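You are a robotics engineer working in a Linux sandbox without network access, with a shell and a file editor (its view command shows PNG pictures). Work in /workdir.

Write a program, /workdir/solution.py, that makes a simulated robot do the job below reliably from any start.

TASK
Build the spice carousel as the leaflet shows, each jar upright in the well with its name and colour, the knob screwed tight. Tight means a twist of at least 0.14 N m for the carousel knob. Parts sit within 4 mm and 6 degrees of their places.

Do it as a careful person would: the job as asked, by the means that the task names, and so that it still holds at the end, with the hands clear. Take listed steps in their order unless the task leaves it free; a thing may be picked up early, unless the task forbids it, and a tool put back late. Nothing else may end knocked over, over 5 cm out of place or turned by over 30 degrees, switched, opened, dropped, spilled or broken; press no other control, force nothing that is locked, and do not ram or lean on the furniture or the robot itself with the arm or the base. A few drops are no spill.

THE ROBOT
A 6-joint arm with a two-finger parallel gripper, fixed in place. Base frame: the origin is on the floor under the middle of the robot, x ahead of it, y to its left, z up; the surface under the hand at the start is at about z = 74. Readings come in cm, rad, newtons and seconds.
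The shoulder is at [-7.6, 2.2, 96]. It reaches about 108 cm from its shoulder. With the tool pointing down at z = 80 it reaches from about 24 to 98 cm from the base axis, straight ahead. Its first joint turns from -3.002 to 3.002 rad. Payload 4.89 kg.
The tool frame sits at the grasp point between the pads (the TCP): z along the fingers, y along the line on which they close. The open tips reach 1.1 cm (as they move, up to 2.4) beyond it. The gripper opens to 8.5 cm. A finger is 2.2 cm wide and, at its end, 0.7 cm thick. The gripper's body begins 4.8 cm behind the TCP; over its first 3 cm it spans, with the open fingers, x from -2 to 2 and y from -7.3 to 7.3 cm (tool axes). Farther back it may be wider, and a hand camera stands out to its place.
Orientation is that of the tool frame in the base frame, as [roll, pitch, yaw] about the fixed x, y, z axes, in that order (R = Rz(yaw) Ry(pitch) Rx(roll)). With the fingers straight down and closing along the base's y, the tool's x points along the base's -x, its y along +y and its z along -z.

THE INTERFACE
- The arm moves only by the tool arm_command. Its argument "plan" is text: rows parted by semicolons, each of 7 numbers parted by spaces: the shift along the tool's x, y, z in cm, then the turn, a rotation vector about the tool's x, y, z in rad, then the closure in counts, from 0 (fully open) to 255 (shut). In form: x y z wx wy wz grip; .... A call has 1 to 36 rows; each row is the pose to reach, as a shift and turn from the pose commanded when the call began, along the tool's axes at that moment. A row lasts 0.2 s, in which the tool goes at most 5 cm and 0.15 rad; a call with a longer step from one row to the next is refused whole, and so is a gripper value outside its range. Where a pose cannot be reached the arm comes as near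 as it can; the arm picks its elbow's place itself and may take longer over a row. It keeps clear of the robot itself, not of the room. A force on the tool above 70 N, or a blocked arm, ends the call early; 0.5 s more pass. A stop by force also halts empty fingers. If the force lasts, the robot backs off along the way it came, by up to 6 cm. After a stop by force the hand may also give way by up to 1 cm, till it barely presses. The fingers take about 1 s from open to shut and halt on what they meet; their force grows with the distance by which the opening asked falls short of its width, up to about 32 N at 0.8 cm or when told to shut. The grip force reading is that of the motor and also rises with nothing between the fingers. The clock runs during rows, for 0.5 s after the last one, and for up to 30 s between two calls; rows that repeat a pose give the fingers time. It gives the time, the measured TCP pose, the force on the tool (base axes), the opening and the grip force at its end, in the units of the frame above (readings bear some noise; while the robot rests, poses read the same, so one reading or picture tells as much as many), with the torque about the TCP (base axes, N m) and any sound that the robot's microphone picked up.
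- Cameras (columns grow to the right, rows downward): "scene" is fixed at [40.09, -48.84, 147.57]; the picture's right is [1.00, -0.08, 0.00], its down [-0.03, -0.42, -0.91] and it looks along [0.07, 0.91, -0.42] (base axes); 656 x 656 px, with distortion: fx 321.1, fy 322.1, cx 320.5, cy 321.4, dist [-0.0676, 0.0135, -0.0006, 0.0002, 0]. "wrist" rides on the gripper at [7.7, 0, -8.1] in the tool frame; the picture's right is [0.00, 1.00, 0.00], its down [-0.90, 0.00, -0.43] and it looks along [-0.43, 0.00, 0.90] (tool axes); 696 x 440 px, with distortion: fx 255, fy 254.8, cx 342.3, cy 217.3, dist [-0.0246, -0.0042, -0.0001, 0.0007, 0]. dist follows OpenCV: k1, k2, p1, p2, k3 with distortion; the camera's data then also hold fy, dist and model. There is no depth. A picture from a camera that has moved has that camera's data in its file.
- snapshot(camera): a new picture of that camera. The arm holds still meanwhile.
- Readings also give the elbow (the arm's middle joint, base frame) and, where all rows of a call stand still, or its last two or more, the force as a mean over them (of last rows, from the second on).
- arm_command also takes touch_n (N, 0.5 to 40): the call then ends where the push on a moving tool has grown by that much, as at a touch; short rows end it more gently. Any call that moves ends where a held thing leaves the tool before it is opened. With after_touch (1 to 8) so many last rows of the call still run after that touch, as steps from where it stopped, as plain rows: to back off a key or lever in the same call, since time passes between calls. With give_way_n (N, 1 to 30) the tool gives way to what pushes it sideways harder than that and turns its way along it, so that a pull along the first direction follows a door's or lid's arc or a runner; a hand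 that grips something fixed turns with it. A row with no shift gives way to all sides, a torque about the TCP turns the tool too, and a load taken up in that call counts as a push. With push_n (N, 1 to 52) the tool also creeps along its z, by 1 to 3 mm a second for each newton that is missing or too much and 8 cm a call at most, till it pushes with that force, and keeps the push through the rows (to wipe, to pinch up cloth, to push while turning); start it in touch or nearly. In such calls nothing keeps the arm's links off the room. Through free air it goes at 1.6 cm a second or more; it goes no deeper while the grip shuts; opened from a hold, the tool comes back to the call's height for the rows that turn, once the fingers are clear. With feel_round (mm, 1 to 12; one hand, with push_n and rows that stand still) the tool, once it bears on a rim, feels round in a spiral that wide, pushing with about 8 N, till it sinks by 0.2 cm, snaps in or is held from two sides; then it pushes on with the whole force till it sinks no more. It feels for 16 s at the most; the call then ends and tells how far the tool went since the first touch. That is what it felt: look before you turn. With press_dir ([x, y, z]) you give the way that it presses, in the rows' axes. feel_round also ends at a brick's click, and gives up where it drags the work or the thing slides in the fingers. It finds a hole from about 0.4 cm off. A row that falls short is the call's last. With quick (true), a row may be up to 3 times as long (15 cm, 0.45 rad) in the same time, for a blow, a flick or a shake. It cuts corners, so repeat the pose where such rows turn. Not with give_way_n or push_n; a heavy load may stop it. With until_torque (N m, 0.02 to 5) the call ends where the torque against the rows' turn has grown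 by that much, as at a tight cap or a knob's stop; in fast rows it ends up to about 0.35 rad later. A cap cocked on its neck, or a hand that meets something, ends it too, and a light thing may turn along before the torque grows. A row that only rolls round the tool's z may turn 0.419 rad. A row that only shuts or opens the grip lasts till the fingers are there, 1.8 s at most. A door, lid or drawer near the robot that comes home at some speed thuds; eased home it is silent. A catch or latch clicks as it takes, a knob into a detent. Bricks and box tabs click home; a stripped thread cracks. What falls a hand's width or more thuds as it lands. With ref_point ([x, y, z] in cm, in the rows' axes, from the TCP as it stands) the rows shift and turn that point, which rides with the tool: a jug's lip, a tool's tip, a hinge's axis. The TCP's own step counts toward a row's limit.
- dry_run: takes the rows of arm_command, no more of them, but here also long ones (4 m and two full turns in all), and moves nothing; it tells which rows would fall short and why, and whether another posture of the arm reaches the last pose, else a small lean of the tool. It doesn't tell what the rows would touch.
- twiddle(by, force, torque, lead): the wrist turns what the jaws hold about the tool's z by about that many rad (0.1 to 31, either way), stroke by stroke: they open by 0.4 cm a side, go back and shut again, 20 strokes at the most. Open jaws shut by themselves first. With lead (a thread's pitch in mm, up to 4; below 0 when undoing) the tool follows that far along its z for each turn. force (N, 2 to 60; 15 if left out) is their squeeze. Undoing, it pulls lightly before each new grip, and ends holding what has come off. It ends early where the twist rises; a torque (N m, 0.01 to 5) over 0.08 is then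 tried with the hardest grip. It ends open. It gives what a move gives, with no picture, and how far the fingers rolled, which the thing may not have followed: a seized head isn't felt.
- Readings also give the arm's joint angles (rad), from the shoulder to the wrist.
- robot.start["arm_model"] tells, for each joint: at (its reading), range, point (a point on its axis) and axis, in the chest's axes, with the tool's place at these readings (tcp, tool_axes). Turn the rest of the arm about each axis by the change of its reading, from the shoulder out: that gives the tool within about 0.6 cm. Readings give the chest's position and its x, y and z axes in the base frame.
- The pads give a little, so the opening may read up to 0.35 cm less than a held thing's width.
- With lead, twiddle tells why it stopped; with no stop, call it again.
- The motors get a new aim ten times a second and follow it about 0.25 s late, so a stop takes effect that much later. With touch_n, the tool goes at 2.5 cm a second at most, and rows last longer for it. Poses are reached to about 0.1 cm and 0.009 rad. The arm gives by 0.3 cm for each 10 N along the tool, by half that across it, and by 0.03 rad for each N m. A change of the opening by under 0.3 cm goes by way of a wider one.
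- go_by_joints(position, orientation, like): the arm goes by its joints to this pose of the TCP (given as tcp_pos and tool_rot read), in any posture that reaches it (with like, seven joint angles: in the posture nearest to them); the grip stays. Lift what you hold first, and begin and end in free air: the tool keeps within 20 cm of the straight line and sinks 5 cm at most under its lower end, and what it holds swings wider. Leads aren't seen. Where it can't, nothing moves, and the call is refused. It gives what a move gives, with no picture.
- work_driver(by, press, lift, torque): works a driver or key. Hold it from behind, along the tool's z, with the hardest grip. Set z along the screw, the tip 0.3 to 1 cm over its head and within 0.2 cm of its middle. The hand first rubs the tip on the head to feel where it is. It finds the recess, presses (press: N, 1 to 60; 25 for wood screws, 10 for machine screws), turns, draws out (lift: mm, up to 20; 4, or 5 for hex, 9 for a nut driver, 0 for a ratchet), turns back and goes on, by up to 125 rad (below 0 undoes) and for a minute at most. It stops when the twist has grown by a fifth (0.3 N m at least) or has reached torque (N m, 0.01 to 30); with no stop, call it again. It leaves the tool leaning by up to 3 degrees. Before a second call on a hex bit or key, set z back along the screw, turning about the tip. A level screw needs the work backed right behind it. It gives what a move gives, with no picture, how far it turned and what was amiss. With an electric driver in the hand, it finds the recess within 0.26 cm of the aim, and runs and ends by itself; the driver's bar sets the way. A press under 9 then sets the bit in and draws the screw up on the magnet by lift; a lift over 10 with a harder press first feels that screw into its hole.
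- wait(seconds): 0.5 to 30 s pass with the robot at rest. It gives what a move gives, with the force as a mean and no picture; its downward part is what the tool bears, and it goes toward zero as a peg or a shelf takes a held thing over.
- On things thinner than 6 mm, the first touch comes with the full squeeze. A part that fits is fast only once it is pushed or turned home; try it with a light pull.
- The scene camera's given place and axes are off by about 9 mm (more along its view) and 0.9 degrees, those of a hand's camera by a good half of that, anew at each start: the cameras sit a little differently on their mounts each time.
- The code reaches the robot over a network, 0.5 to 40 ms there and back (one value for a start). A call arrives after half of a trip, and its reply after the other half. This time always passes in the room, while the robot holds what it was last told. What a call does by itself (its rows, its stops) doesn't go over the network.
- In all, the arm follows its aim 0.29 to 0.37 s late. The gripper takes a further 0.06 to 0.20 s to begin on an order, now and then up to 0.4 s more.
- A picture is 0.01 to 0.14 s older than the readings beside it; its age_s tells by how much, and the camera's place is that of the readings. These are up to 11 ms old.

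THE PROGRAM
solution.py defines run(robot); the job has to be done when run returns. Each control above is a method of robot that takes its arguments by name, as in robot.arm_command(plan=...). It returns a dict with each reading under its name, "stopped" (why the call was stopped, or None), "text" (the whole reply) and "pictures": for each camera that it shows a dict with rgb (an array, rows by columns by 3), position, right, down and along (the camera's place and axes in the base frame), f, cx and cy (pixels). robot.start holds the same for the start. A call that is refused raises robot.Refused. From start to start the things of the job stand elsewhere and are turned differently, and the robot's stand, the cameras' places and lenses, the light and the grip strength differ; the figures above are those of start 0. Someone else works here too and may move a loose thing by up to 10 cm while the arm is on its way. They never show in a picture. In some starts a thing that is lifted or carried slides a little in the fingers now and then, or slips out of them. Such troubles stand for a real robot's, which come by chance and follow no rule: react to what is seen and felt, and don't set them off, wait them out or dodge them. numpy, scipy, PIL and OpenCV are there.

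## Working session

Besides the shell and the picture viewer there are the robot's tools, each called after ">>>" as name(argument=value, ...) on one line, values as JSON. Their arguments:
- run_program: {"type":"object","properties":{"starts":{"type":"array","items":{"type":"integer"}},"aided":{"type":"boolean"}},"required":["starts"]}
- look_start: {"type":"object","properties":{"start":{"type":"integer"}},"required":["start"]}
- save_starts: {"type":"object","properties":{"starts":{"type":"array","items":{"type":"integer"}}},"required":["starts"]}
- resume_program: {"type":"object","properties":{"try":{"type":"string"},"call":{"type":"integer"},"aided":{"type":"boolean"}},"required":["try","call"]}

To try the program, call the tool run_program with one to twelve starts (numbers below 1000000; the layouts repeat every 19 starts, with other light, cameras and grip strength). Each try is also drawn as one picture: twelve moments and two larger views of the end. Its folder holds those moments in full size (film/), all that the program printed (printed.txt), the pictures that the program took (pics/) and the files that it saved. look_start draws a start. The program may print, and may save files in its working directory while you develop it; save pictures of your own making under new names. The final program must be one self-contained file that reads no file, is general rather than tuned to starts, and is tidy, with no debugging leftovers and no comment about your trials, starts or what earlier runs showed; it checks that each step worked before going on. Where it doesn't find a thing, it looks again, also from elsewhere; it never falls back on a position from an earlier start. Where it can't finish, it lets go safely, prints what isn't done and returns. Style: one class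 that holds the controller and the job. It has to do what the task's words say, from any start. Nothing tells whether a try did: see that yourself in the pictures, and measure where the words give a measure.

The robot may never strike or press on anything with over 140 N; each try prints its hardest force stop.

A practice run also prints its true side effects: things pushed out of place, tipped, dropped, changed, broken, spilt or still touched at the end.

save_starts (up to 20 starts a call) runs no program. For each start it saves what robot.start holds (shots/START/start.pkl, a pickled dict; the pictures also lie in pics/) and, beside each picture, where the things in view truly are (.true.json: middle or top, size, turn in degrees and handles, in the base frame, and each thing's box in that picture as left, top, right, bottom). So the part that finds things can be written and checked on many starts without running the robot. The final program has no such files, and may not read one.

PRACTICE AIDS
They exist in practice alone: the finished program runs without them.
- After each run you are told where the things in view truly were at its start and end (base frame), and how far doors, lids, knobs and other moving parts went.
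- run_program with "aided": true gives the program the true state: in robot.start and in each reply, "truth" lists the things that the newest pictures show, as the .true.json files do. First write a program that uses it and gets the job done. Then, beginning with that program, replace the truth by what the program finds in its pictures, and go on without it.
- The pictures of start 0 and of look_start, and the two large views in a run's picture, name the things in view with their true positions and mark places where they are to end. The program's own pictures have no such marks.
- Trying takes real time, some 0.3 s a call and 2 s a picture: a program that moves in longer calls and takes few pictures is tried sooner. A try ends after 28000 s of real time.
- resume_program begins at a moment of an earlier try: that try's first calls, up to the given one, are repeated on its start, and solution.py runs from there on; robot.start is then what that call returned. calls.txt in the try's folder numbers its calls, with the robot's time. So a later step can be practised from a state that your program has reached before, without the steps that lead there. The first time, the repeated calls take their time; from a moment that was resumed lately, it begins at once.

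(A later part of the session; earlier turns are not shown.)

```bash
cd /workdir && cat src/00_head.py src/01_shapes.py src/10_class.py src/20_arm.py
```

```text
"""Builds the spice carousel: bearing, walnut tier, six jars, spacer, bamboo tier, six jars, knob.

Lengths are in cm and angles in rad. A pose is a 4 x 4 matrix. A part's frame has its origin in the
middle of its underside and z along its axis. Parts are found by matching their outlines to the
edges in the wrist camera's pictures.
"""
import functools
import itertools
from types import SimpleNamespace as Record

import cv2
import numpy as np
from scipy.ndimage import distance_transform_edt, grey_closing, maximum_filter, median_filter
from scipy.optimize import least_squares, linear_sum_assignment
from scipy.spatial import cKDTree
from scipy.spatial.transform import Rotation

UP = np.array([0.0, 0.0, 1.0])
TABLE_Z = 74.0
BOARD_HALF = np.array([33.25, 19.4])
BOARD_THICKNESS = 1.3

# The hand as boxes in the tool frame, mirrored in y: (x0, x1, y0, y1, z0, z1).
# Those of a finger are measured from the pad's face and from its tip.
FINGER_BOXES = np.array([(-1.1, 1.1, 0.0, 0.7, -3.8, 0.0),
                         (-0.8, 0.8, 0.0, 1.3, -4.2, -0.3),
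                         (-1.95, 1.95, -0.1, 1.6, -7.0, -3.9),
                         (-1.4, 1.4, 0.0, 3.2, -7.0, -4.3)])
BODY_BOXES = np.array([(-2.0, 2.0, -4.3, 4.3, -10.0, -4.8),
                       (-1.4, 1.4, -7.2, 7.2, -10.0, -5.0),
                       (-5.1, -2.5, -1.6, 1.6, -11.8, -7.9),
                       (5.8, 9.4, -2.3, 2.3, -12.0, -7.6),
                       (3.0, 6.0, -1.5, 1.5, -13.0, -9.5)])
SEARCH_HALF = BOARD_HALF + 20
PLAN_CELL, CLUTTER_CELL = 0.18, 0.4
UNKNOWN_HEIGHT = 23.0
NUDGE = 0.1
LEAST_PLAY = 0.8
LEANS = np.radians([0] + [sign * lean for lean in range(8, 137, 8) for sign in (1, -1)])
WELL_SHADE = 0.72

# Ways in which a part may rest, as (tilt in degrees, height over the board), the usual ones first. With each
# group goes the likeness that settles it.
STANCES = [([(0, 0)], 0.63),
           ([(0, -1.3), (90, 0), (90, -1.3), (30, -1.3), (60, -1.3)], 0.52)]

# All parts are turned shapes. solids and sides: (radius, from height, to height), the first for bulk and the
# second for visible flanks. rims: (radius, height, the face it bounds: 1 top, -1 bottom, 0 none). holes: the
# same for the mouths of bores. paint: the same for circles that show the part's colour. width: between the
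# pads. holds: (awkwardness, height on the axis, how far up the pads from the fingertips that point lies).
WELL_CIRCLE, WELL_RADIUS, WELL_FLOOR, TIER_THICKNESS = 5.7, 2.16, 0.4, 1.55
SHAPES = {
    "foot": Record(solids=[(6.8, 0, 1.2), (3.0, 1.2, 1.7), (0.5, 1.7, 20)], sides=[(0.5, 2.4, 17.5)],
                   rims=[(6.76, 1.17, 1), (6.8, 0.1, -1)], holes=[], paint=[]),
    "tier": Record(solids=[(8.4, 0, TIER_THICKNESS), (1.4, TIER_THICKNESS, 4.2)], sides=[(1.4, 1.8, 4.0)],
                   rims=[(8.36, 1.5, 1), (8.38, 0.07, -1), (1.37, 4.14, 1)], holes=[(0.63, 4.14, 1)], paint=[],
                   width=2.8, holds=[(0, 3.1, 0.8)]),
    "jar": Record(solids=[(2, 0, 7.2)], sides=[(2.02, 1.7, 4.1), (2, 5.6, 7)], holes=[],
                  rims=[(1.98, 7.13, 1), (2, 5.46, 0), (2.02, 4.2, 0), (2.02, 1.56, 0), (1.9, 0.2, -1)],
                  paint=[(1.5, 7.2, 1), (2, 6.3, 0), (2.02, 2.2, 0)],
                  width=4.0, holds=[(0, 5.6, 1.9), (0.2, 6.2, 1.0), (0.3, 3.6, 1.2), (0.8, 2.0, 1.2), (1.5, 1.1, 0.5),
                                    (1.5, 2.4, 0.5), (1.5, 6.2, 0.5), (1.5, 3.6, 0.5)]),
    "spacer": Record(solids=[(1.22, 0, 7)], sides=[(1.22, 0.3, 6.7)], paint=[],
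                     rims=[(1.2, 6.98, 1), (1.2, 0.02, -1)], holes=[(0.64, 7, 1), (0.64, 0, -1)],
                     width=2.4, holds=[(0, 5.8, 1.0), (0.4, 6.3, 0.5), (0.5, 4.0, 0.3)]),
    "knob": Record(solids=[(1.35, 0, 0.7), (0.9, 0.7, 4.7), (1.7, 4.7, 6.6)], holes=[],
                   sides=[(0.9, 1.4, 3.9), (1.7, 5.1, 6.3)], paint=[(1.1, 6.6, 1), (1.7, 5.7, 0), (0.9, 2.6, 0)],
                   rims=[(1.69, 6.38, 1), (1.7, 5.05, -1), (1.35, 0.2, -1)],
                   width=3.4, holds=[(0, 5.7, 1.1), (0.5, 5.7, 0.5)]),
    "bearing": Record(solids=[(1.7, 0, 1.4)], sides=[(1.7, 0.2, 1.2)], paint=[(1.2, 1.4, 1), (1.7, 0.7, 0)],
                      rims=[(1.66, 1.36, 1), (1.66, 0.04, -1)], holes=[(0.64, 1.4, 1), (0.64, 0, -1)],
                      width=3.4, holds=[(0, 0.9, 0.5), (0.15, 1.1, 0.45)]),
}

# The tiers' wells as on the leaflet, anticlockwise from the front, and the colours of things from above in a
# light that shows the board as BOARD_COLOUR.
WELLS = {"walnut tier": ["garlic", "pepper", "thyme", "sage", "mint", "rosemary"],
         "bamboo tier": ["sumac", "juniper", "paprika", "cumin", "turmeric", "cloves"]}
KINDS = {"foot": "foot", "bearing": "bearing", "spacer": "spacer", "knob": "knob",
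         **{tier: "tier" for tier in WELLS}, **{jar: "jar" for jars in WELLS.values() for jar in jars}}
STACK = {"foot": 0, "bearing": 1.8, "walnut tier": 3.2, "spacer": 7.4, "bamboo tier": 14.4, "knob": 18.6}
STEPS = [["bearing"], ["walnut tier"], WELLS["walnut tier"], ["spacer"], ["bamboo tier"], WELLS["bamboo tier"], ["knob"]]
BOARD_COLOUR = (162, 142, 115)
COLOURS = {"garlic": (227, 236, 238), "pepper": (49, 52, 54), "thyme": (65, 140, 76), "sage": (144, 152, 159),
           "mint": (53, 161, 162), "rosemary": (119, 80, 175), "sumac": (220, 150, 188),
           "juniper": (52, 101, 195), "paprika": (193, 56, 53), "cumin": (216, 127, 38),
           "turmeric": (224, 207, 54), "cloves": (112, 74, 47), "bearing": (150, 120, 45), "knob": (45, 47, 50)}


class SpiceCarousel:
    """The arm's controller, its eyes and the job."""

    class Trouble(Exception):
        """A step did not go as planned."""

    def __init__(self, robot):
        self.robot = robot
        self.random = np.random.default_rng(0)
        self.read(robot.start)
        self.aim = self.tool.copy()
        self.opening = self.width
        self.measure_arm(robot.start)
        self.camera_seat = np.linalg.inv(self.tool) @ self.camera_pose(robot.start["pictures"]["wrist"])
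        self.mount = np.eye(4)
        self.gain = np.ones(3)
        self.board = None
        self.clutter = None
        self.parts = {}
        self.fitted = ["foot"]
        self.last_seen = None
        self.held = self.grip = None
        self.hand_skins = {}
        self.shapes = {kind: self.make_shape(kind) for kind in SHAPES}

    # ------------------------------------------------------------------ geometry

    @staticmethod
    def pose(position=(0, 0, 0), turn=(0, 0, 0)):
        """Poses from positions and rotation vectors."""
        position, turn = np.broadcast_arrays(np.asarray(position, float), np.asarray(turn, float))
        pose = np.tile(np.eye(4), position.shape[:-1] + (1, 1))
        pose[..., :3, :3] = Rotation.from_rotvec(turn.copy()).as_matrix()
        pose[..., :3, 3] = position
        return pose

    @staticmethod
    def shifted(pose, shift):
        pose = pose.copy()
        pose[..., :3, 3] += shift
        return pose

    @staticmethod
    def to_world(pose, points):
        return points @ np.swapaxes(pose[..., :3, :3], -1, -2) + (
            pose[:3, 3] if pose.ndim == 2 else pose[:, None, :3, 3])

    @staticmethod
    def to_local(pose, points):
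        return (points - pose[:3, 3]) @ pose[:3, :3]

    @staticmethod
    def unit(vectors):
        return vectors / (np.linalg.norm(vectors, axis=-1, keepdims=True) + 1e-12)

    @staticmethod
    def heading(angle):
        return np.stack([np.cos(angle), np.sin(angle), np.zeros_like(angle)], -1)

    @staticmethod
    def step(start, end):
        """Shift and rotation vector from one pose to another, in the axes of the first."""
        change = np.linalg.inv(start) @ end
        return change[..., :3, 3], Rotation.from_matrix(change[..., :3, :3]).as_rotvec()

    def pointing_down(self, position, yaw, lean=0.0):
        """The tool with its camera on the side opposite yaw; lean swings the fingers toward yaw."""
        return self.pose(position, np.multiply.outer(yaw, UP)) @ self.pose(turn=(0, np.pi - lean, 0))

    # ------------------------------------------------------------------ kinematics

    def measure_arm(self, start):
        model = start["arm_model"]
        point, axis = np.array(model["point"]), np.array(model["axis"])
        self.base = point[0] + start["chest position"]
        self.upper_arm = np.linalg.norm(np.cross(point[3] - point[1], axis[1]))
        self.forearm = np.linalg.norm(np.cross(point[4] - point[3], axis[1]))
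        self.wrist_offset = (point[5] - point[0]) @ axis[1]
        self.wrist_length = abs((point[6] - point[4]) @ axis[5])
        self.hand_length = (model["tcp"] - point[5]) @ axis[6]
        self.limits = np.delete(model["range"], 2, axis=0)

    def joints(self, pose):
        """The six joint angles for tool poses, elbow up, and the reach that is left to spare."""
        along = pose[..., :3, 2]
        wrist = pose[..., :3, 3] - self.hand_length * along - self.base
        radius = np.maximum(np.hypot(wrist[..., 0], wrist[..., 1]), self.wrist_offset)
        pan = np.arctan2(wrist[..., 1], wrist[..., 0]) - np.arcsin(self.wrist_offset / radius)
        ahead, left = self.heading(pan), self.heading(pan + np.pi / 2)
        link = self.unit(np.cross(along, left))
        end = wrist - self.wrist_length * link
        out, up = np.sum(end * ahead, -1), end[..., 2]
        a, b, span = self.upper_arm, self.forearm, np.hypot(out, up)
        elbow = np.arccos(np.clip((span ** 2 - a * a - b * b) / (2 * a * b), -1, 1))
        lift = np.arctan2(out, up) - np.arctan2(b * np.sin(elbow), a + b * np.cos(elbow))
        pitch = lift + elbow + np.arctan2(link[..., 2], np.sum(link * ahead, -1))
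        swing = np.arccos(np.clip(np.sum(along * left, -1), -1, 1))
        roll = np.arctan2(np.sum(link * pose[..., :3, 1], -1), -np.sum(link * pose[..., :3, 0], -1))
        return np.stack([pan, lift, elbow, pitch, swing, roll], -1), a + b - span

    def links(self, joints):
        """The tool's pose at these joint angles, and the forearm and wrist as line segments."""
        pan, lift, elbow, pitch, swing, roll = joints
        ahead, left = self.heading(pan), self.heading(pan + np.pi / 2)
        middle = self.base + self.upper_arm * (np.sin(lift) * ahead + np.cos(lift) * UP)
        end = middle + self.forearm * (np.sin(lift + elbow) * ahead + np.cos(lift + elbow) * UP)
        rise = pitch - lift - elbow
        link = np.cos(rise) * ahead + np.sin(rise) * UP
        along = np.cos(swing) * left + np.sin(swing) * (np.sin(rise) * ahead - np.cos(rise) * UP)
        corner = end + self.wrist_offset * left
        wrist = corner + self.wrist_length * link
        across = -np.cos(roll) * link - np.sin(roll) * np.cross(along, link)
        tool = np.eye(4)
        tool[:3] = np.c_[across, np.cross(along, across), along, wrist + self.hand_length * along]
        return tool, [(middle, end), (end - 3 * left, corner), (corner - 3 * link, wrist),
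                      (wrist - 3 * along, wrist + 5 * along)]

    def reachable(self, pose, spare=0.4):
        joints, left = self.joints(pose)
        margin = np.array([0.9, 0.1, 0.0, 0.1, 0.5, 0.1])
        inside = (joints > self.limits[:, 0] + margin) & (joints < self.limits[:, 1] - margin)
        return inside.all(-1) & (left > spare) & (joints[..., 2] < 2.65) & (joints[..., 4] > 0.45)

    # ------------------------------------------------------------------ moving

    def read(self, reply):
        self.reply = reply
        self.tool = self.pose(reply["tcp_pos"], Rotation.from_euler("xyz", reply["tool_rot"]).as_rotvec())
        self.width = reply["grip_width"]

    def command(self, poses, **options):
        """Goes through the poses, one a row. Returns why the arm stopped early, or None."""
        closure = np.interp(self.opening, (0, 2.49, 4.05, 6.26, 8.5), (250, 180, 135, 70, 0))
        for first in range(0, len(poses), 36):
            batch = np.array(poses[first:first + 36])
            rows = np.hstack(self.step(self.aim, batch))
            plan = "; ".join(" ".join(f"{v:.4f}" for v in row) + f" {closure:.0f}" for row in rows)
            self.read(self.robot.arm_command(plan=plan, **options))
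            shift, turn = self.step(batch[-1], self.tool)
            if self.reply["stopped"] or np.linalg.norm(shift) > 0.8 or np.linalg.norm(turn) > 0.05:
                self.aim = self.tool.copy()
                return self.reply["stopped"] or "the arm fell short"
            self.aim = batch[-1] @ self.pose(0.3 * shift, 0.3 * turn)
        return None

    def require(self, stop):
        if stop:
            raise self.Trouble(stop)

    def line(self, goal, stride=3.0, **options):
        """Goes straight to the goal, by stride cm a row."""
        shift, turn = self.step(self.aim, goal)
        rows = int(max(np.linalg.norm(shift) / stride, np.linalg.norm(turn) / 0.12)) + 1
        share = np.arange(1, rows + 1)[:, None] / rows
        return self.command(self.aim @ self.pose(share * shift, share * turn), **options)

    def set_opening(self, opening):
        self.opening = opening
        self.command([self.aim] * 5)

    def sweep(self, stations, stride):
        """The poses along a path that is straight in joint space between the stations."""
        poses = []
        for start, end in zip(stations, stations[1:]):
            if poses and np.allclose(start, end):
                continue
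            a, b = self.joints(start)[0], self.joints(end)[0]
            share = np.linspace(0, 1, 25)
            coarse = np.array([self.links(a + s * (b - a))[0] for s in share])
            shift, turn = self.step(coarse[:-1], coarse[1:])
            effort = np.maximum(np.linalg.norm(shift, axis=1) / stride, np.linalg.norm(turn, axis=1) / 0.125)
            effort = np.r_[0, np.cumsum(effort + 1e-9)]
            even = np.interp(np.linspace(0, effort[-1], int(effort[-1]) + 2)[1:-1], effort, share)
            poses += [self.links(a + s * (b - a))[0] for s in even] + [end]
        return poses

    def raised(self, pose, height):
        """The pose lifted to at least this height, and drawn in as far as the reach demands."""
        pose = self.shifted(pose, UP * max(height - pose[2, 3], 0))
        inward = self.unit((self.base - pose[:3, 3]) * (1, 1, 0))
        for _ in range(40):
            if self.joints(pose)[1] > 0.3:
                break
            pose = self.shifted(pose, inward)
        return pose
```

```bash
cd /workdir && cat src/30_camera.py src/40_match.py
```

```text
    # ------------------------------------------------------------------ pictures

    def snap(self):
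        return self.view_of(self.robot.snapshot(camera="wrist")["pictures"]["wrist"])

    def camera_pose(self, picture):
        axes = Rotation.from_matrix(np.c_[picture["right"], picture["down"], picture["along"]])
        return self.pose(picture["position"], axes.as_rotvec())

    def view_of(self, picture):
        """A picture with its camera, its edges and the mask of what the hand leaves free."""
        given = self.camera_pose(picture)
        self.tool = given @ np.linalg.inv(self.camera_seat)
        lens = np.array([[picture["f"], 0, picture["cx"]],
                         [0, picture.get("fy", picture["f"]), picture["cy"]], [0, 0, 1]])
        rgb = np.ascontiguousarray(picture["rgb"], np.uint8)
        view = Record(rgb=rgb, given=given, pose=given @ self.mount, lens=lens,
                      dist=np.asarray(picture.get("dist", np.zeros(5)), float),
                      tone=np.log(cv2.GaussianBlur(rgb.astype(np.float32), (0, 0), 0.6) + 30),
                      tool=self.tool, width=self.width)
        view.edges = {0: self.edge_field(view.tone)}
        self.mask_hand(view)
        return view

    def mask_hand(self, view):
        covered = np.zeros(view.rgb.shape[:2], np.uint8)
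        for corners in self.box_corners(self.hand_boxes(view.width)[:len(FINGER_BOXES) + 2]):
            pixels = self.project(view, self.to_world(view.tool, corners))
            cv2.fillConvexPoly(covered, cv2.convexHull(pixels.round().astype(np.int32)), 1)
        grow = 41 if np.allclose(self.mount, np.eye(4)) else 7
        covered = cv2.dilate(covered, np.ones((grow, grow), np.uint8))
        view.free = np.pad(1 - covered[3:-3, 3:-3], 3).astype(np.float32)

    @staticmethod
    def edge_field(tone, faint=0.02):
        """Per pixel, cosine and sine of twice the edge's direction, fading out for faint edges."""
        dx = cv2.Sobel(tone, cv2.CV_32F, 1, 0, scale=0.125)
        dy = cv2.Sobel(tone, cv2.CV_32F, 0, 1, scale=0.125)
        xx, yy, xy = (np.einsum("ijk,ijk->ij", a, b) for a, b in ((dx, dx), (dy, dy), (dx, dy)))
        return np.dstack([xx - yy, 2 * xy]) / (xx + yy + 3 * faint ** 2)[..., None]

    def project(self, view, points):
        local = self.to_local(view.pose, points).astype(np.float32)
        depth = np.maximum(local[..., 2], 0.1)
        x, y = local[..., 0] / depth, local[..., 1] / depth
        k1, k2, p1, p2, k3 = view.dist.tolist()
        (fx, _, cx), (_, fy, cy) = view.lens[:2].tolist()
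        r2 = np.minimum(x * x + y * y, 4.0)
        scale = 1 + r2 * (k1 + r2 * (k2 + r2 * k3)) + 2 * (p1 * y + p2 * x)
        return np.stack([fx * (x * scale + p2 * r2) + cx, fy * (y * scale + p1 * r2) + cy], -1)

    @staticmethod
    def sample(image, pixels, method=cv2.INTER_LINEAR):
        grid = pixels.astype(np.float32).reshape(pixels.shape[0], -1, 2)
        return cv2.remap(image, grid, None, method).reshape(pixels.shape[:-1] + image.shape[2:])

    def plan_view(self, view, frame, half, cell):
        """Where the cells of a level grid round the frame's origin lie in a picture."""
        columns, rows = (2 * np.round(np.asarray(half) / cell / 4).astype(int) + 1).tolist()
        x, y = np.meshgrid(np.arange(columns + 2) - (columns + 1) / 2, np.arange(rows + 2) - (rows + 1) / 2)
        coarse = self.project(view, self.to_world(frame, 4 * cell * np.dstack([x, y, 0 * x])))
        return np.ascontiguousarray(cv2.resize(coarse, None, fx=4, fy=4)[4:-4, 4:-4])

    def steepness(self, view, frame, shape, cell):
        """For each cell of a plan view, 1 if the camera is right above it, and less the more it looks aslant."""
        eye = self.to_local(frame, view.pose[:3, 3])
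        y, x = (cell * (np.arange(count) - count / 2) for count in shape)
        return (1 / (1 + ((x - eye[0]) ** 2 + (y[:, None] - eye[1]) ** 2) / eye[2] ** 2)).astype(np.float32)

    @staticmethod
    def cell_position(index, shape, cell):
        """The place of a cell (row, column) of a plan view, in the plan's frame."""
        row, column = index
        return cell * np.stack([column - (shape[1] - 1) / 2, row - (shape[0] - 1) / 2, 0 * row], -1)

    def calibrate(self, views):
        """Finds how the camera really sits on the hand: rays to the same feature have to meet."""
        sift = cv2.SIFT_create(nfeatures=900, contrastThreshold=0.015, enable_precise_upscale=True)
        rays, marks = [], []
        for view in views:
            mask = cv2.erode(view.free.astype(np.uint8), np.ones((9, 9), np.uint8))
            keys, mark = sift.detectAndCompute(cv2.cvtColor(view.rgb, cv2.COLOR_RGB2GRAY), mask)
            if len(keys) > 1:
                flat = cv2.undistortPointsIter(np.array([[key.pt] for key in keys]), view.lens, view.dist,
                                               None, None, (cv2.TERM_CRITERIA_COUNT, 30, 0))[:, 0]
            rays.append(self.unit(np.c_[flat, np.ones(len(flat))]) if len(keys) > 1 else None)
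            marks.append(mark)
        pairs = [(i, j, rays[i][best.queryIdx], rays[j][best.trainIdx])
                 for i, j in itertools.combinations(range(len(views)), 2)
                 if rays[i] is not None and rays[j] is not None
                 for best, second in cv2.BFMatcher().knnMatch(marks[i], marks[j], k=2)
                 if best.distance < 0.7 * second.distance]
        if len(pairs) < 200:
            raise self.Trouble("too few features to calibrate the camera")
        first, second, ray_a, ray_b = map(np.array, zip(*pairs))
        given = np.array([view.given for view in views])

        def misses(mount):
            cameras = given @ self.pose(mount[:3], mount[3:])
            a = np.einsum("nij,nj->ni", cameras[first, :3, :3], ray_a)
            b = np.einsum("nij,nj->ni", cameras[second, :3, :3], ray_b)
            baseline = cameras[second, :3, 3] - cameras[first, :3, 3]
            normal_a, normal_b = np.cross(baseline, a), np.cross(baseline, b)
            spread = np.sqrt(np.sum(normal_a ** 2 + normal_b ** 2, 1) + 1e-9)
            return views[0].lens[0, 0] * np.sum(normal_a * b, 1) / spread

        mount = np.zeros(6)
        for scale in (3.0, 1.0, 0.3):
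            mount = least_squares(misses, mount, loss="cauchy", f_scale=scale, x_scale=[1] * 3 + [0.02] * 3).x
        self.set_mount(self.pose(mount[:3], mount[3:]), views)

    def set_mount(self, mount, views):
        self.mount = mount
        for view in views:
            view.pose = view.given @ self.mount
            self.mask_hand(view)

    # ------------------------------------------------------------------ matching outlines

    def make_shape(self, kind):
        """Adds to a part's measures the sample points of its outline and of its surface."""
        shape = Record(kind=kind, **vars(SHAPES[kind]))
        shape.height = shape.solids[-1][2]
        shape.radius = max(solid[0] for solid in shape.solids)
        shape.size = np.hypot(shape.radius, shape.height / 2)
        circles = [(r, h * UP, face, True) for r, h, face in shape.rims]
        circles += [(r, h * UP, face, False) for r, h, face in shape.holes]
        if kind == "tier":
            circles += [(WELL_RADIUS, self.well_place(k, TIER_THICKNESS), 1, False) for k in range(6)]
        rows = [(centre + r * out, out, face, flank) for r, centre, face, flank in circles
                for out in self.heading(np.linspace(0, 2 * np.pi, int(22 * r ** 0.6), endpoint=False))]
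        shape.points, shape.outward, shape.face, shape.flank = map(np.array, zip(*rows))
        shape.flanks = np.array([(r, h, sign) for r, low, high in shape.sides for sign in (-1, 1)
                                 for h in np.linspace(low, high, int((high - low) / 0.6) + 2)])
        skin = []
        for r, low, high in shape.solids:
            loops = [(r, h) for h in np.linspace(low, high, int((high - low) / 0.6) + 2)]
            loops += [(inner, h) for inner in np.arange(r - 0.8, 0, -0.8) for h in (low, high)]
            skin += [a * self.heading(np.arange(0, 2 * np.pi, (0.4 if a == r else 0.9) / a)) + h * UP for a, h in loops]
        shape.skin = np.vstack(skin)
        return shape

    def well_place(self, index, height=WELL_FLOOR):
        return WELL_CIRCLE * self.heading((index - 1.5) * np.pi / 3) + height * UP

    def middle(self, part):
        return self.to_world(part.pose, part.shape.height / 2 * UP)

    def outline(self, shape, poses, view):
        """For each pose, the outline's points, their pixels, their normals there, and which are in sight."""
        eye = np.einsum("nij,ni->nj", poses[:, :3, :3], view.pose[:3, 3] - poses[:, :3, 3])
        ray = self.unit(eye[:, None] - shape.points)
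        seen = (ray[..., 2] * shape.face > 0.15) | (shape.flank & (np.sum(ray * shape.outward, -1) > 0.05))
        radius, height, sign = shape.flanks.T
        away = np.hypot(eye[:, :1], eye[:, 1:2])
        outward = self.heading(np.arctan2(eye[:, 1:2], eye[:, :1]) + sign * np.arccos(radius / np.maximum(away, radius)))
        spread = (len(poses),) + shape.points.shape
        points = np.hstack([np.broadcast_to(shape.points, spread), radius[:, None] * outward + height[:, None] * UP])
        tangents = np.vstack([np.cross(UP, shape.outward), np.tile(UP, (len(radius), 1))])
        broadside = np.maximum(away - radius, 0) / np.hypot(away, eye[:, 2:] - height)
        ahead = self.project(view, self.to_world(poses, points + 0.05 * tangents))
        points = self.to_world(poses, points)
        pixels = self.project(view, points)
        normals = self.unit(ahead - pixels)[..., ::-1] * np.float32((1, -1))
        return points, pixels, normals, np.hstack([seen, broadside]) * self.sample(view.free, pixels)

    def hidden(self, points, view, parts):
        """Which of the points lie behind one of the parts."""
        blocked = np.zeros(len(points), bool)
        for part in parts:
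            eye = self.to_local(part.pose, view.pose[:3, 3])
            start = self.to_local(part.pose, points)
            ray = eye - start + 1e-9
            for radius, low, high in part.shape.solids:
                ends = (np.array([[low + 0.12], [high - 0.25]]) - start[:, 2]) / ray[:, 2]
                first, last = np.maximum(ends.min(0), 0), np.minimum(ends.max(0), 1)
                nearest = np.clip(-np.sum(start[:, :2] * ray[:, :2], 1) / np.sum(ray[:, :2] ** 2, 1), first, last)
                distance = np.linalg.norm(start[:, :2] + nearest[:, None] * ray[:, :2], axis=1)
                blocked |= (first < last) & (distance < radius - 0.12)
        return blocked

    def in_front_of(self, part, view):
        """The part itself and the others that may hide some of it."""
        eye = view.pose[:3, 3]
        sight = self.unit(self.middle(part) - eye)
        return [part] + [other for other in self.others(part) if
                         np.linalg.norm(np.cross(self.middle(other) - eye, sight)) < part.shape.size + other.shape.size]

    def visible_outline(self, part, view):
        points, pixels, normals, weight = (a[0] for a in self.outline(part.shape, part.pose[None], view))
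        if weight.any():
            weight = weight * ~self.hidden(points, view, self.in_front_of(part, view))
        return points, pixels, normals, weight

    def edge_response(self, view, pixels, normals, blur=0):
        """About 1 where an edge runs along the outline, 0 where none does, -1 where one crosses it."""
        if blur not in view.edges:
            view.edges[blur] = cv2.GaussianBlur(view.edges[0], (0, 0), blur)
        field = self.sample(view.edges[blur], pixels)
        x, y = normals[..., 0], normals[..., 1]
        return field[..., 0] * (x * x - y * y) + field[..., 1] * 2 * x * y

    def pixels_per_cm(self, view, point):
        return view.lens[0, 0] / max(self.to_local(view.pose, point)[2], 5.0)

    def agreement(self, part, views):
        """How well the part's outline lies on edges (0 to 1), and how much of it is in sight, in outlines."""
        total, amount = 0.0, 0.0
        for view in views:
            _, pixels, normals, weight = self.visible_outline(part, view)
            slack = 0.06 * self.pixels_per_cm(view, self.middle(part)) * np.array([-1, 0, 1])[:, None, None]
            total += np.mean(weight * self.edge_response(view, pixels + slack * normals, normals).max(0))
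            amount += weight.mean()
        return total / (amount + 0.01), amount

    def varied(self, part, changes, axes):
        """The part's pose after shifts and turns about its middle, given along these axes."""
        pivot = self.middle(part)
        return self.pose(pivot + changes[:, :3] @ axes.T, changes[:, 3:] @ axes.T) @ self.shifted(part.pose, -pivot)

    def search(self, part, views, spread, axes=np.eye(3), tries=160):
        """Coarse fit: tries poses at random, ever closer round the best ones."""
        mean, spread = np.zeros(6), np.array(spread, float)
        for _ in range(5):
            changes = mean + spread * self.random.standard_normal((tries, 6)) * (np.arange(tries) > 0)[:, None]
            poses = self.varied(part, changes, axes)
            total, amount = 0.0, 10.0
            for view in views:
                blur = 0.3 * spread[:3].max() * self.pixels_per_cm(view, self.middle(part))
                _, pixels, normals, weight = self.outline(part.shape, poses, view)
                response = self.edge_response(view, pixels, normals, 1.5 if blur > 1 else 0)
                total, amount = total + np.sum(weight * response, 1), amount + weight.sum(1)
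            best = changes[np.argsort(-total / amount)[:8]]
            mean, spread = best[0], 0.3 * spread + 0.35 * best.std(0)
        part.pose = self.varied(part, mean[None], axes)[0]

    def refine(self, part, views, spread, axes=np.eye(3)):
        """Fine fit: draws the outline onto the nearest edges. spread tells how freely the pose may change."""
        for reach in (0.3, 0.2, 0.12, 0.1):
            nudges = self.varied(part, NUDGE * np.diag(spread), axes) @ np.linalg.inv(part.pose)
            change = self.best_change([self.edge_offsets(part, view, reach, nudges) for view in views])
            part.pose = self.varied(part, (change * spread)[None], axes)[0]

    def refine_mount(self, views):
        """Fits the camera's seat on the hand together with the places of all parts."""
        parts = list(self.parts.values())
        spread, mount_spread = np.array([0.3, 0.3, 0.3, 0, 0, 0.01]), np.array([0.3, 0.3, 0.3, 0.01, 0.01, 0.01])
        camera_nudges = self.pose(*np.hsplit(-NUDGE * np.diag(mount_spread), 2))
        for reach in (0.3, 0.2, 0.12, 0.1):
            terms = []
            for (index, part), view in itertools.product(enumerate(parts), views):
                nudges = np.vstack([self.varied(part, NUDGE * np.diag(spread), np.eye(3)) @ np.linalg.inv(part.pose),
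                                    view.pose @ camera_nudges @ np.linalg.inv(view.pose)])
                slopes, *rest = self.edge_offsets(part, view, reach, nudges)
                wide = np.zeros((len(slopes), len(parts) + 1, 6))
                wide[:, [index, -1]] = slopes.reshape(-1, 2, 6)
                terms.append((wide.reshape(-1, 6 * len(parts) + 6), *rest))
            *changes, mount_change = self.best_change(terms).reshape(-1, 6)
            for part, change in zip(parts, changes):
                part.pose = self.varied(part, (change * spread)[None], np.eye(3))[0]
            self.set_mount(self.mount @ self.pose(*np.hsplit(mount_change * mount_spread, 2)), views)

    def edge_offsets(self, part, view, reach, nudges):
        """For the outline's points in sight: how each nudge moves them, how far off the edge is, weight, scale."""
        points, pixels, normals, weight = self.visible_outline(part, view)
        window = max(reach * self.pixels_per_cm(view, self.middle(part)), 1.3)
        offset, strength = self.nearest_edge(view, pixels, normals, window)
        slopes = np.sum((self.project(view, self.to_world(nudges, points)) - pixels) * normals, -1).T / NUDGE
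        used = weight * strength > 0.01
        return slopes[used], offset[used], (weight * strength)[used], np.full(used.sum(), 0.4 * window)

    @staticmethod
    def best_change(terms):
        """Solves for the change that explains the offsets, heeding stray ones little."""
        slopes, offsets, weights, scales = map(np.concatenate, zip(*terms))
        change = np.zeros(slopes.shape[1])
        for ease in (3, 2, 1.5, 1, 1, 1):
            trust = weights / (1 + ((offsets - slopes @ change) / (ease * scales)) ** 2) ** 2 / scales ** 2
            change = np.linalg.solve(slopes.T * trust @ slopes + np.eye(len(change)), slopes.T * trust @ offsets)
        return change

    def nearest_edge(self, view, pixels, normals, window):
        """Along each normal, the offset in pixels of the most likely edge, and how far it is to be trusted."""
        steps = 0.5 * np.arange(-int(4 * window) - 2, int(4 * window) + 3)
        probes = pixels[:, None] + steps[:, None] * normals[:, None]
        profile = self.sample(view.tone, probes, cv2.INTER_CUBIC)
        slope = np.linalg.norm(profile[:, 2:] - profile[:, :-2], axis=-1)
        left, centre, right = slope[:, :-2], slope[:, 1:-1], slope[:, 2:]
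        steps, probes = steps[2:-2], probes[:, 2:-2]
        strength = np.maximum(self.edge_response(view, probes, normals[:, None]), 0) * self.sample(view.free, probes)
        strength *= (centre >= left) & (centre > right)
        best = np.arange(len(pixels)), np.argmax(strength * centre ** 0.5 * np.exp(-0.5 * (steps / window) ** 2), 1)
        fraction = (right - left)[best] / np.maximum((2 * centre - left - right)[best], 1e-6)
        return steps[best[1]] + 0.25 * np.clip(fraction, -1, 1), strength[best]

    def best_views(self, point, views, count=8):
        seeing = [view for view in views if self.sample(view.free, self.project(view, point[None]))[0] > 0.5]
        return sorted(seeing, key=lambda view: np.linalg.norm(view.pose[:3, 3] - point))[:count]
```

```bash
cd /workdir && cat src/45_find.py src/50_board.py src/55_clear.py
```

```text
    # ------------------------------------------------------------------ colours

    def colour_on(self, part, views, radius, centre, face):
        """The colour along a circle on the part as if lit from above, and how much of the circle is seen."""
        ring = self.heading(np.arange(0, 2 * np.pi, 0.3))
        points = self.to_world(part.pose, radius * ring + centre)
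        normals = (ring * (face == 0) + face * UP) @ part.pose[:3, :3].T
        samples = []
        for view in views:
            pixels = self.project(view, points)
            seen = np.sum(self.unit(view.pose[:3, 3] - points) * normals, 1) * self.sample(view.free, pixels) > 0.3
            seen &= ~self.hidden(points, view, self.in_front_of(part, view))
            samples += list((self.sample(view.rgb, pixels) / (0.68 + 0.32 * normals[:, 2:]))[seen])
        return np.median(samples or [np.zeros(3)], 0) * self.gain, min(len(samples) / len(ring), 1)

    @staticmethod
    def colour_gap(seen, expected):
        """How unlike two colours are; brightness counts for less than hue."""
        gap = np.log((seen + 30) / (np.array(expected) + 30))
        return np.linalg.norm(gap - 0.5 * gap.mean(-1, keepdims=True), axis=-1)

    def name_by_colour(self, part, views):
        """Names the part, and returns how far its colours are off. A tier's frame is turned to its first well."""
        if part.shape.kind == "tier":
            seen = np.array([self.colour_on(part, views[:4], 1.3, self.well_place(k, 1.35), 1)[0] for k in range(6)])
            gap, part.name, first = min(
                (self.colour_gap(np.roll(seen, -k, 0) / WELL_SHADE, [COLOURS[jar] for jar in jars]).mean(), name, k)
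                for name, jars in WELLS.items() for k in range(6))
            part.pose = part.pose @ self.pose(turn=first * np.pi / 3 * UP)
        elif part.shape.paint:
            seen, amount = map(np.array, zip(*(self.colour_on(part, views, r, h * UP, face)
                                               for r, h, face in part.shape.paint)))
            gap, part.name = min((np.average(self.colour_gap(seen, COLOURS[name]), weights=amount + 1e-3), name)
                                 for name, kind in KINDS.items() if kind == part.shape.kind)
        else:
            gap, part.name = 0.0, part.shape.kind
        return gap

    # ------------------------------------------------------------------ finding parts

    def edge_plan(self, views, height):
        """The edges that the pictures agree on at this height over the board, seen from above."""
        frame = self.shifted(self.board, height * UP)
        total, amount = 0.0, 0.3
        for view in views:
            pixels = self.plan_view(view, frame, SEARCH_HALF, PLAN_CELL)
            steepness = self.steepness(view, frame, pixels.shape[:2], PLAN_CELL)
            weight = (self.sample(view.free, pixels) * steepness ** 3)[..., None]
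            total = total + weight * self.edge_field(self.sample(view.tone, pixels))
            amount = amount + weight
        return total / amount

    def guesses(self, plan_at, shape, tilt, ground):
        """Poses in which a part that rests this high over the board and is tilted so may be, best first."""
        yaws = np.arange(0, 60, 3) if shape.kind == "tier" else np.arange(0, 360, 10 / max(np.sin(tilt), 0.01))
        poses = self.pose(turn=np.radians(yaws)[:, None] * UP) @ self.pose(turn=(0, tilt, 0))
        poses = poses @ self.pose(-shape.height / 2 * UP)
        poses = self.shifted(poses, (ground - self.to_world(poses[0], shape.skin)[:, 2].min()) * UP)
        half = int(max(shape.radius, 4.5) / PLAN_CELL) + 3
        above = Record(pose=self.pose((0, 0, 1000), (np.pi, 0, 0)), dist=np.zeros(5),
                       lens=np.array([[1000 / PLAN_CELL, 0, half], [0, -1000 / PLAN_CELL, half]]),
                       free=np.ones((2 * half + 1,) * 2, np.float32))
        fits = []
        for pose, points, pixels, normals, weight in zip(poses, *self.outline(shape, poses, above)):
            if tilt == 0:
                weight = weight * (abs(points[:, 2] - points[0, 2]) < 0.5)
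            plan = plan_at(0.35 * round(np.average(points[:, 2], weights=weight) / 0.35))
            x, y = normals.T
            sideways = abs(normals @ pose[:2, 1]) > 0.8
            halves = np.zeros((2,) + plan.shape[:2], np.float32)
            for fit, share in zip(halves, (weight * sideways, weight * ~sideways)):
                for channel, value in enumerate((x * x - y * y, 2 * x * y)):
                    kernel = np.zeros_like(above.free)
                    np.add.at(kernel, tuple(pixels.round().astype(int).T[::-1]), value * share / share.sum())
                    fit += cv2.filter2D(plan[..., channel], -1, cv2.GaussianBlur(kernel, (0, 0), 0.9))
            fits.append(np.sqrt(np.maximum(halves, 0).prod(0)))
        which, fit = np.argmax(fits, 0), np.max(fits, 0)
        peaks = np.argwhere((fit == maximum_filter(fit, int(1.5 / PLAN_CELL))) & (fit > 0.03))
        return [self.board @ self.shifted(poses[which[tuple(peak)]], self.cell_position(peak, fit.shape, PLAN_CELL))
                for peak in peaks[np.argsort(-fit[tuple(peaks.T)])[:400]]]

    def distance_to(self, parts, points):
        """From each point to the nearest of the parts; below zero inside one."""
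        least = np.full(points.shape[:-1], 99.0)
        for part in parts:
            local = self.to_local(part.pose, points)
            away = np.hypot(local[..., 0], local[..., 1])
            for radius, low, high in part.shape.solids:
                beside, over = away - radius, abs(local[..., 2] - (low + high) / 2) - (high - low) / 2
                outside = np.hypot(np.maximum(beside, 0), np.maximum(over, 0))
                least = np.minimum(least, outside + np.minimum(np.maximum(beside, over), 0))
        return least

    def has_room(self, part):
        least = 0.5 * min(part.shape.radius, part.shape.height / 2)
        return self.distance_to(self.others(part), self.middle(part)) > least

    def likeness(self, part, views):
        """How sure it is, by outline and colour, that the part is what and where it is taken to be."""
        agreement, amount = self.agreement(part, views)
        return agreement * min(amount / 0.5, 1) - 0.6 * max(self.name_by_colour(part, views) - 0.2, 0)

    def candidates(self, plan_at, views, shape, tilt, ground, names):
        """The best guesses for one way of resting, fitted to the pictures and rated."""
        parts = (Record(shape=shape, pose=pose) for pose in self.guesses(plan_at, shape, tilt, ground))
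        count = len(names) + (30 if tilt and shape.paint else 3)
        for part in itertools.islice(filter(self.has_room, parts), count):
            near = self.best_views(self.middle(part), views, 6 if tilt else 9)
            if len(near) < 2 or self.name_by_colour(part, near) > 0.6:
                continue
            if tilt == 0:
                self.refine(part, near, (0.3, 0.3, 0.3, 0, 0, 0.05 * (shape.kind == "tier")))
                yield self.likeness(part, near), part
            elif part.name in names:
                for part in (part, Record(shape=shape, pose=self.upended(part))):
                    self.search(part, near, (0.3, 0.3, 0.5, 0.15, 0.15, 0.1))
                    self.refine(part, near, (0.3, 0.3, 0.3, 0.1, 0.1, 0.1))
                    yield self.likeness(part, near), part

    def upended(self, part):
        return part.pose @ self.pose(part.shape.height * UP, (np.pi, 0, 0))

    def find(self, views):
        """Adds to the known parts the missing ones that the pictures show, standing or not."""
        plan_at = functools.lru_cache(None)(functools.partial(self.edge_plan, views))
        rated = []
        for stances, enough in STANCES:
            for kind, shape in self.shapes.items():
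                for tilt, ground in stances:
                    names = [name for name in self.missing() if KINDS[name] == kind]
                    if names and (tilt == 0 or kind not in ("foot", "tier")):
                        rated += self.candidates(plan_at, views, shape, np.radians(tilt), ground, names)
                for likeness, part in sorted(rated, key=lambda entry: -entry[0]):
                    if part.shape is shape and likeness > enough and part.name in self.missing() and self.has_room(part):
                        part.likeness = likeness
                        self.parts[part.name] = part
        return rated

    def missing(self):
        return [name for name in KINDS if name not in self.parts]

    # ------------------------------------------------------------------ the board and its surroundings

    def match_board(self, views, frame, half, cell, yaws):
        """The best place for the board's outline, wood inside and grey outside, and how well it fits."""
        total, count = 0.0, 0.0
        for view in views:
            pixels = self.plan_view(view, frame, half, cell)
            free = self.sample(view.free, pixels)
            total = total + free * self.sample(view.tone[..., 0] - view.tone[..., 2], pixels)
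            count = count + free
        warmth = np.where(count > 0.5, total / np.maximum(count, 0.5), np.nan).astype(np.float32)
        size = warmth.shape[::-1]
        reach = np.round(BOARD_HALF / cell).astype(int).tolist()
        best = (-np.inf, frame)
        for yaw in yaws:
            turn = cv2.getRotationMatrix2D(((size[0] - 1) / 2, (size[1] - 1) / 2), np.degrees(yaw), 1)
            turned = cv2.warpAffine(warmth, turn, size, borderValue=np.nan)
            sides = []
            for axis, distance, window in ((1, reach[0], (1, 2 * reach[1] + 1)), (0, reach[1], (2 * reach[0] + 1, 1))):
                drop = np.nan_to_num(np.roll(turned, 2, axis) - np.roll(turned, -2, axis))
                drop = cv2.GaussianBlur(cv2.blur(np.tanh(drop / 0.25), window), (0, 0), 1)
                sides += [np.roll(drop, -distance, axis), -np.roll(drop, distance, axis)]
            fit = (np.mean(sides, 0) + np.min(sides, 0)) / 2
            index = np.unravel_index(np.argmax(fit), fit.shape)
            if fit[index] > best[0]:
                best = fit[index], frame @ self.pose(turn=yaw * UP) @ self.pose(self.cell_position(index, fit.shape, cell))
        return best

    def find_board(self):
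        """Looks round from high up. The board's y axis is made to point away from the robot."""
        bearings = np.linspace(-1.2, 1.2, 7) * (-1 if self.tool[1, 3] > 0 else 1)
        views = []
        for distance, twist in ((56, 1.3), (62, -1.3), (45, 0.0)):
            for bearing in bearings:
                place = (self.base + distance * self.heading(bearing)) * (1, 1, 0) + (TABLE_Z + 52) * UP
                self.travel(self.pointing_down(place, bearing + twist, -0.1))
                views.append(self.snap())
            level = self.pose((self.base[0] + 30, 0, TABLE_Z + BOARD_THICKNESS))
            fit, board = self.match_board(views, level, (120, 120), 0.5, np.radians(np.arange(0, 180, 1.5)))
            if fit > 0.3:
                faces_robot = self.to_local(board, self.base)[1] < 0
                self.board = board if faces_robot else board @ self.pose(turn=np.pi * UP)
                return
        raise self.Trouble("the board with the parts is not in sight")

    def viewpoint(self, target, distance, yaw, slant=0.0):
        """A clear pose from which the camera sees the target, from as nearly above as the reach allows."""
        outward = self.unit((target - self.base) * (1, 1, 0))
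        for lean, more, swing in itertools.product(np.arange(0, 1.0, 0.1), (0, 6, 12), (0, 0.5, -0.5, 1.5, -1.5)):
            sight = self.pose(target, lean * np.cross(outward, UP)) @ self.pointing_down((0, 0, 0), yaw + swing, slant)
            pose = sight @ self.pose((0, 0, -distance - more), (0, 0.12, 0)) @ self.pose(-self.camera_seat[:3, 3])
            if self.reachable(pose, 1.0) and self.clearance(pose[None])[0] > 2.5:
                return pose
        return None

    def look(self, sights):
        """Pictures for a list of (target, distance, yaw, slant); those out of reach are left out."""
        views = []
        for sight in sights:
            pose = self.viewpoint(*sight)
            if pose is not None:
                self.travel(pose)
                views.append(self.snap())
        return views

    def look_over_board(self, twist=0.0):
        """Pictures along three rows over the board and a margin round it, the hand turned anew for each."""
        sights = []
        for row, (y, turn) in enumerate(((-15, -1.4), (1, 0.1), (17, 1.5))):
            for x in np.linspace(-35, 35, 6) * (-1) ** row:
                target = self.to_world(self.board, np.array([x, y, 0]))
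                sights.append((target, 38, self.bearing(target) + turn + twist, 0.0))
        return self.look(sights)

    def bearing(self, point):
        return np.arctan2(point[1] - self.base[1], point[0] - self.base[0])

    def measure_board(self, views):
        """Fits the board anew with the calibrated camera, and takes its colour as the measure for others."""
        _, self.board = self.match_board(views, self.board, BOARD_HALF + 6, 0.2, np.radians(np.arange(-3, 3, 0.2)))
        samples = []
        for view in views:
            pixels = self.plan_view(view, self.board, BOARD_HALF - 4, 1.0)
            samples.append(self.sample(view.rgb, pixels)[self.sample(view.free, pixels) > 0.9])
        self.gain = BOARD_COLOUR / np.median(np.vstack(samples), 0)

    def texture_match(self, views, height):
        """For each cell round the board, how well the pictures agree that there is a surface at this height."""
        frame = self.shifted(self.board, height * UP)
        total, squares, weights, square_weights = 0.0, 0.0, 0.0, 0.0
        for view in views:
            pixels = self.plan_view(view, frame, SEARCH_HALF, CLUTTER_CELL)
            weight = cv2.erode(self.sample(view.free, pixels), np.ones((3, 3)))
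            weight *= self.steepness(view, frame, weight.shape, CLUTTER_CELL)
            detail = self.sample(view.tone, pixels)
            detail -= cv2.GaussianBlur(detail, (0, 0), 1.5)
            detail *= (weight / np.sqrt(cv2.GaussianBlur(np.sum(detail ** 2, 2), (0, 0), 1.2) + 0.001))[..., None]
            total, squares = total + detail, squares + detail ** 2
            weights, square_weights = weights + weight, square_weights + weight ** 2
        return cv2.GaussianBlur(np.sum(total ** 2 - squares, 2) / (weights ** 2 - square_weights + 0.5), (0, 0), 1)

    def map_clutter(self, views):
        """A grid of distances to all that stands round the board and is no part of the kit."""
        heights = np.arange(-BOARD_THICKNESS, 25, 0.65)
        match = np.array([self.texture_match(views, height) for height in heights])
        relief = median_filter(np.where(match.max(0) > 0.42, heights[match.argmax(0)], -9), 5)
        cells = self.cell_position(np.indices(relief.shape), relief.shape, CLUTTER_CELL)
        relief[(abs(cells[..., :2]) < BOARD_HALF + 1.5).all(-1) | (cells[..., 1] < 1 - BOARD_HALF[1])] = -9
        surface = self.to_world(self.board, cells + relief[..., None] * UP)
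        relief[(relief < -0.5) | (self.distance_to(self.parts.values(), surface) < 1.6)] = -9
        tall = grey_closing(np.where(relief > 7, 1.15 * relief, -9), 19)
        levels = CLUTTER_CELL * np.arange(100) - BOARD_THICKNESS
        solid = levels < np.maximum(grey_closing(relief, 7), tall)[..., None]
        self.clutter = CLUTTER_CELL * (distance_transform_edt(~solid) - distance_transform_edt(solid))

    # ------------------------------------------------------------------ keeping clear

    @staticmethod
    def tip_reach(width):
        """How far the fingertips stand beyond the TCP at this opening."""
        return np.sqrt(5.72 ** 2 - (min(width, 8.5) / 2 - 0.55) ** 2) - 3.28

    def hand_boxes(self, width):
        tip = self.tip_reach(width)
        return np.vstack([FINGER_BOXES + (0, 0, width / 2, width / 2, tip, tip), BODY_BOXES])

    @staticmethod
    def box_corners(boxes):
        corners = boxes[:, list(itertools.product((0, 1), (2, 3), (4, 5)))]
        return np.vstack([corners, corners * (1, -1, 1)])

    @staticmethod
    def box_skins(boxes, spacing):
        """Points all over the faces of the boxes and of their mirror images."""
        skins = []
        for box in boxes.reshape(-1, 3, 2):
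            grid = np.stack(np.meshgrid(*(np.linspace(a, b, int((b - a) / spacing) + 2) for a, b in box)), -1)
            skins.append(grid[(grid[..., None] == box).any((-1, -2))])
        return np.unique(np.vstack(skins + [skin * (1, -1, 1) for skin in skins]).round(3), axis=0)

    def bulk(self, tools, width):
        """For each tool pose: the fingers, the hand and the arm, each as points and the radius round them."""
        width = round(width, 1)
        if width not in self.hand_skins:
            boxes = self.hand_boxes(width)
            self.hand_skins[width] = self.box_skins(boxes[:2], 0.7), self.box_skins(boxes[2:], 1.1)
        fingers, hand = self.hand_skins[width]
        neck = np.arange(-11.5, -22, -1.5)[:, None] * UP
        segments = np.array([self.links(joints)[1] for joints in self.joints(tools)[0]])
        arm = np.linspace(segments[:, :, 0], segments[:, :, 1], 16, axis=1).reshape(len(tools), -1, 3)
        return [(self.to_world(tools, fingers), 0.0), (self.to_world(tools, hand), 0.25),
                (self.to_world(tools, neck), 4.3), (arm, 6.0)]

    def gaps(self, bulk, parts):
        """For each pose, the gaps between each piece of the bulk and the table, board, clutter and parts."""
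        gaps = []
        for points, radius in bulk:
            local = self.to_local(self.board, points)
            beyond = np.dstack([abs(local[..., :2]) - BOARD_HALF, local[..., 2]])
            board = np.linalg.norm(np.maximum(beyond, 0), axis=-1) + np.minimum(beyond.max(-1), 0)
            size = np.array(self.clutter.shape)
            index = (local[..., [1, 0, 2]] + BOARD_THICKNESS * UP) / CLUTTER_CELL + size / 2 * (1, 1, 0)
            distances = [np.minimum(board, local[..., 2] + BOARD_THICKNESS),
                         self.clutter[tuple(np.moveaxis(np.clip(index.astype(int), 0, size - 1), -1, 0))]]
            low, high = points.min((0, 1)), points.max((0, 1))
            for part in parts:
                middle = self.middle(part)
                if np.linalg.norm(middle - np.clip(middle, low, high)) < part.shape.size + 3:
                    distances.append(self.distance_to([part], points))
            gaps += [distance.min(1) - radius for distance in distances]
        return np.array(gaps).T

    def others(self, part):
        return [other for other in self.parts.values() if other is not part]

    def clearance(self, tools):
        """For each tool pose, the least gap round the arm, the hand and what it holds."""
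        if self.board is None:
            return tools[:, 2, 3] - TABLE_Z - UNKNOWN_HEIGHT
        bulk = self.bulk(tools, max(self.opening, self.width))
        if self.held:
            bulk.append((self.to_world(tools @ np.linalg.inv(self.grip), self.held.shape.skin), 0.0))
        if self.clutter is None or "foot" not in self.parts:
            return np.min([points[..., 2].min(1) - radius for points, radius in bulk], 0) - TABLE_Z - UNKNOWN_HEIGHT
        return self.gaps(bulk, self.others(self.held)).min(1)

    def travel(self, goal):
        """From free air to free air, rising on the way as far as it takes to keep clear."""
        wanted = min(2.5, *self.clearance(np.array([self.aim, goal]))) - 0.25
        for height in (0, *range(int(TABLE_Z) + 12, int(TABLE_Z) + 56, 4)):
            stations = [self.aim, self.raised(self.aim, height), self.raised(goal, height), goal]
            poses = self.sweep(stations, 2.5 if self.held else 4.2)
            if self.clearance(np.array(poses)).min() > wanted:
                return self.require(self.command(poses))
        raise self.Trouble("there is no clear way for the arm")
```

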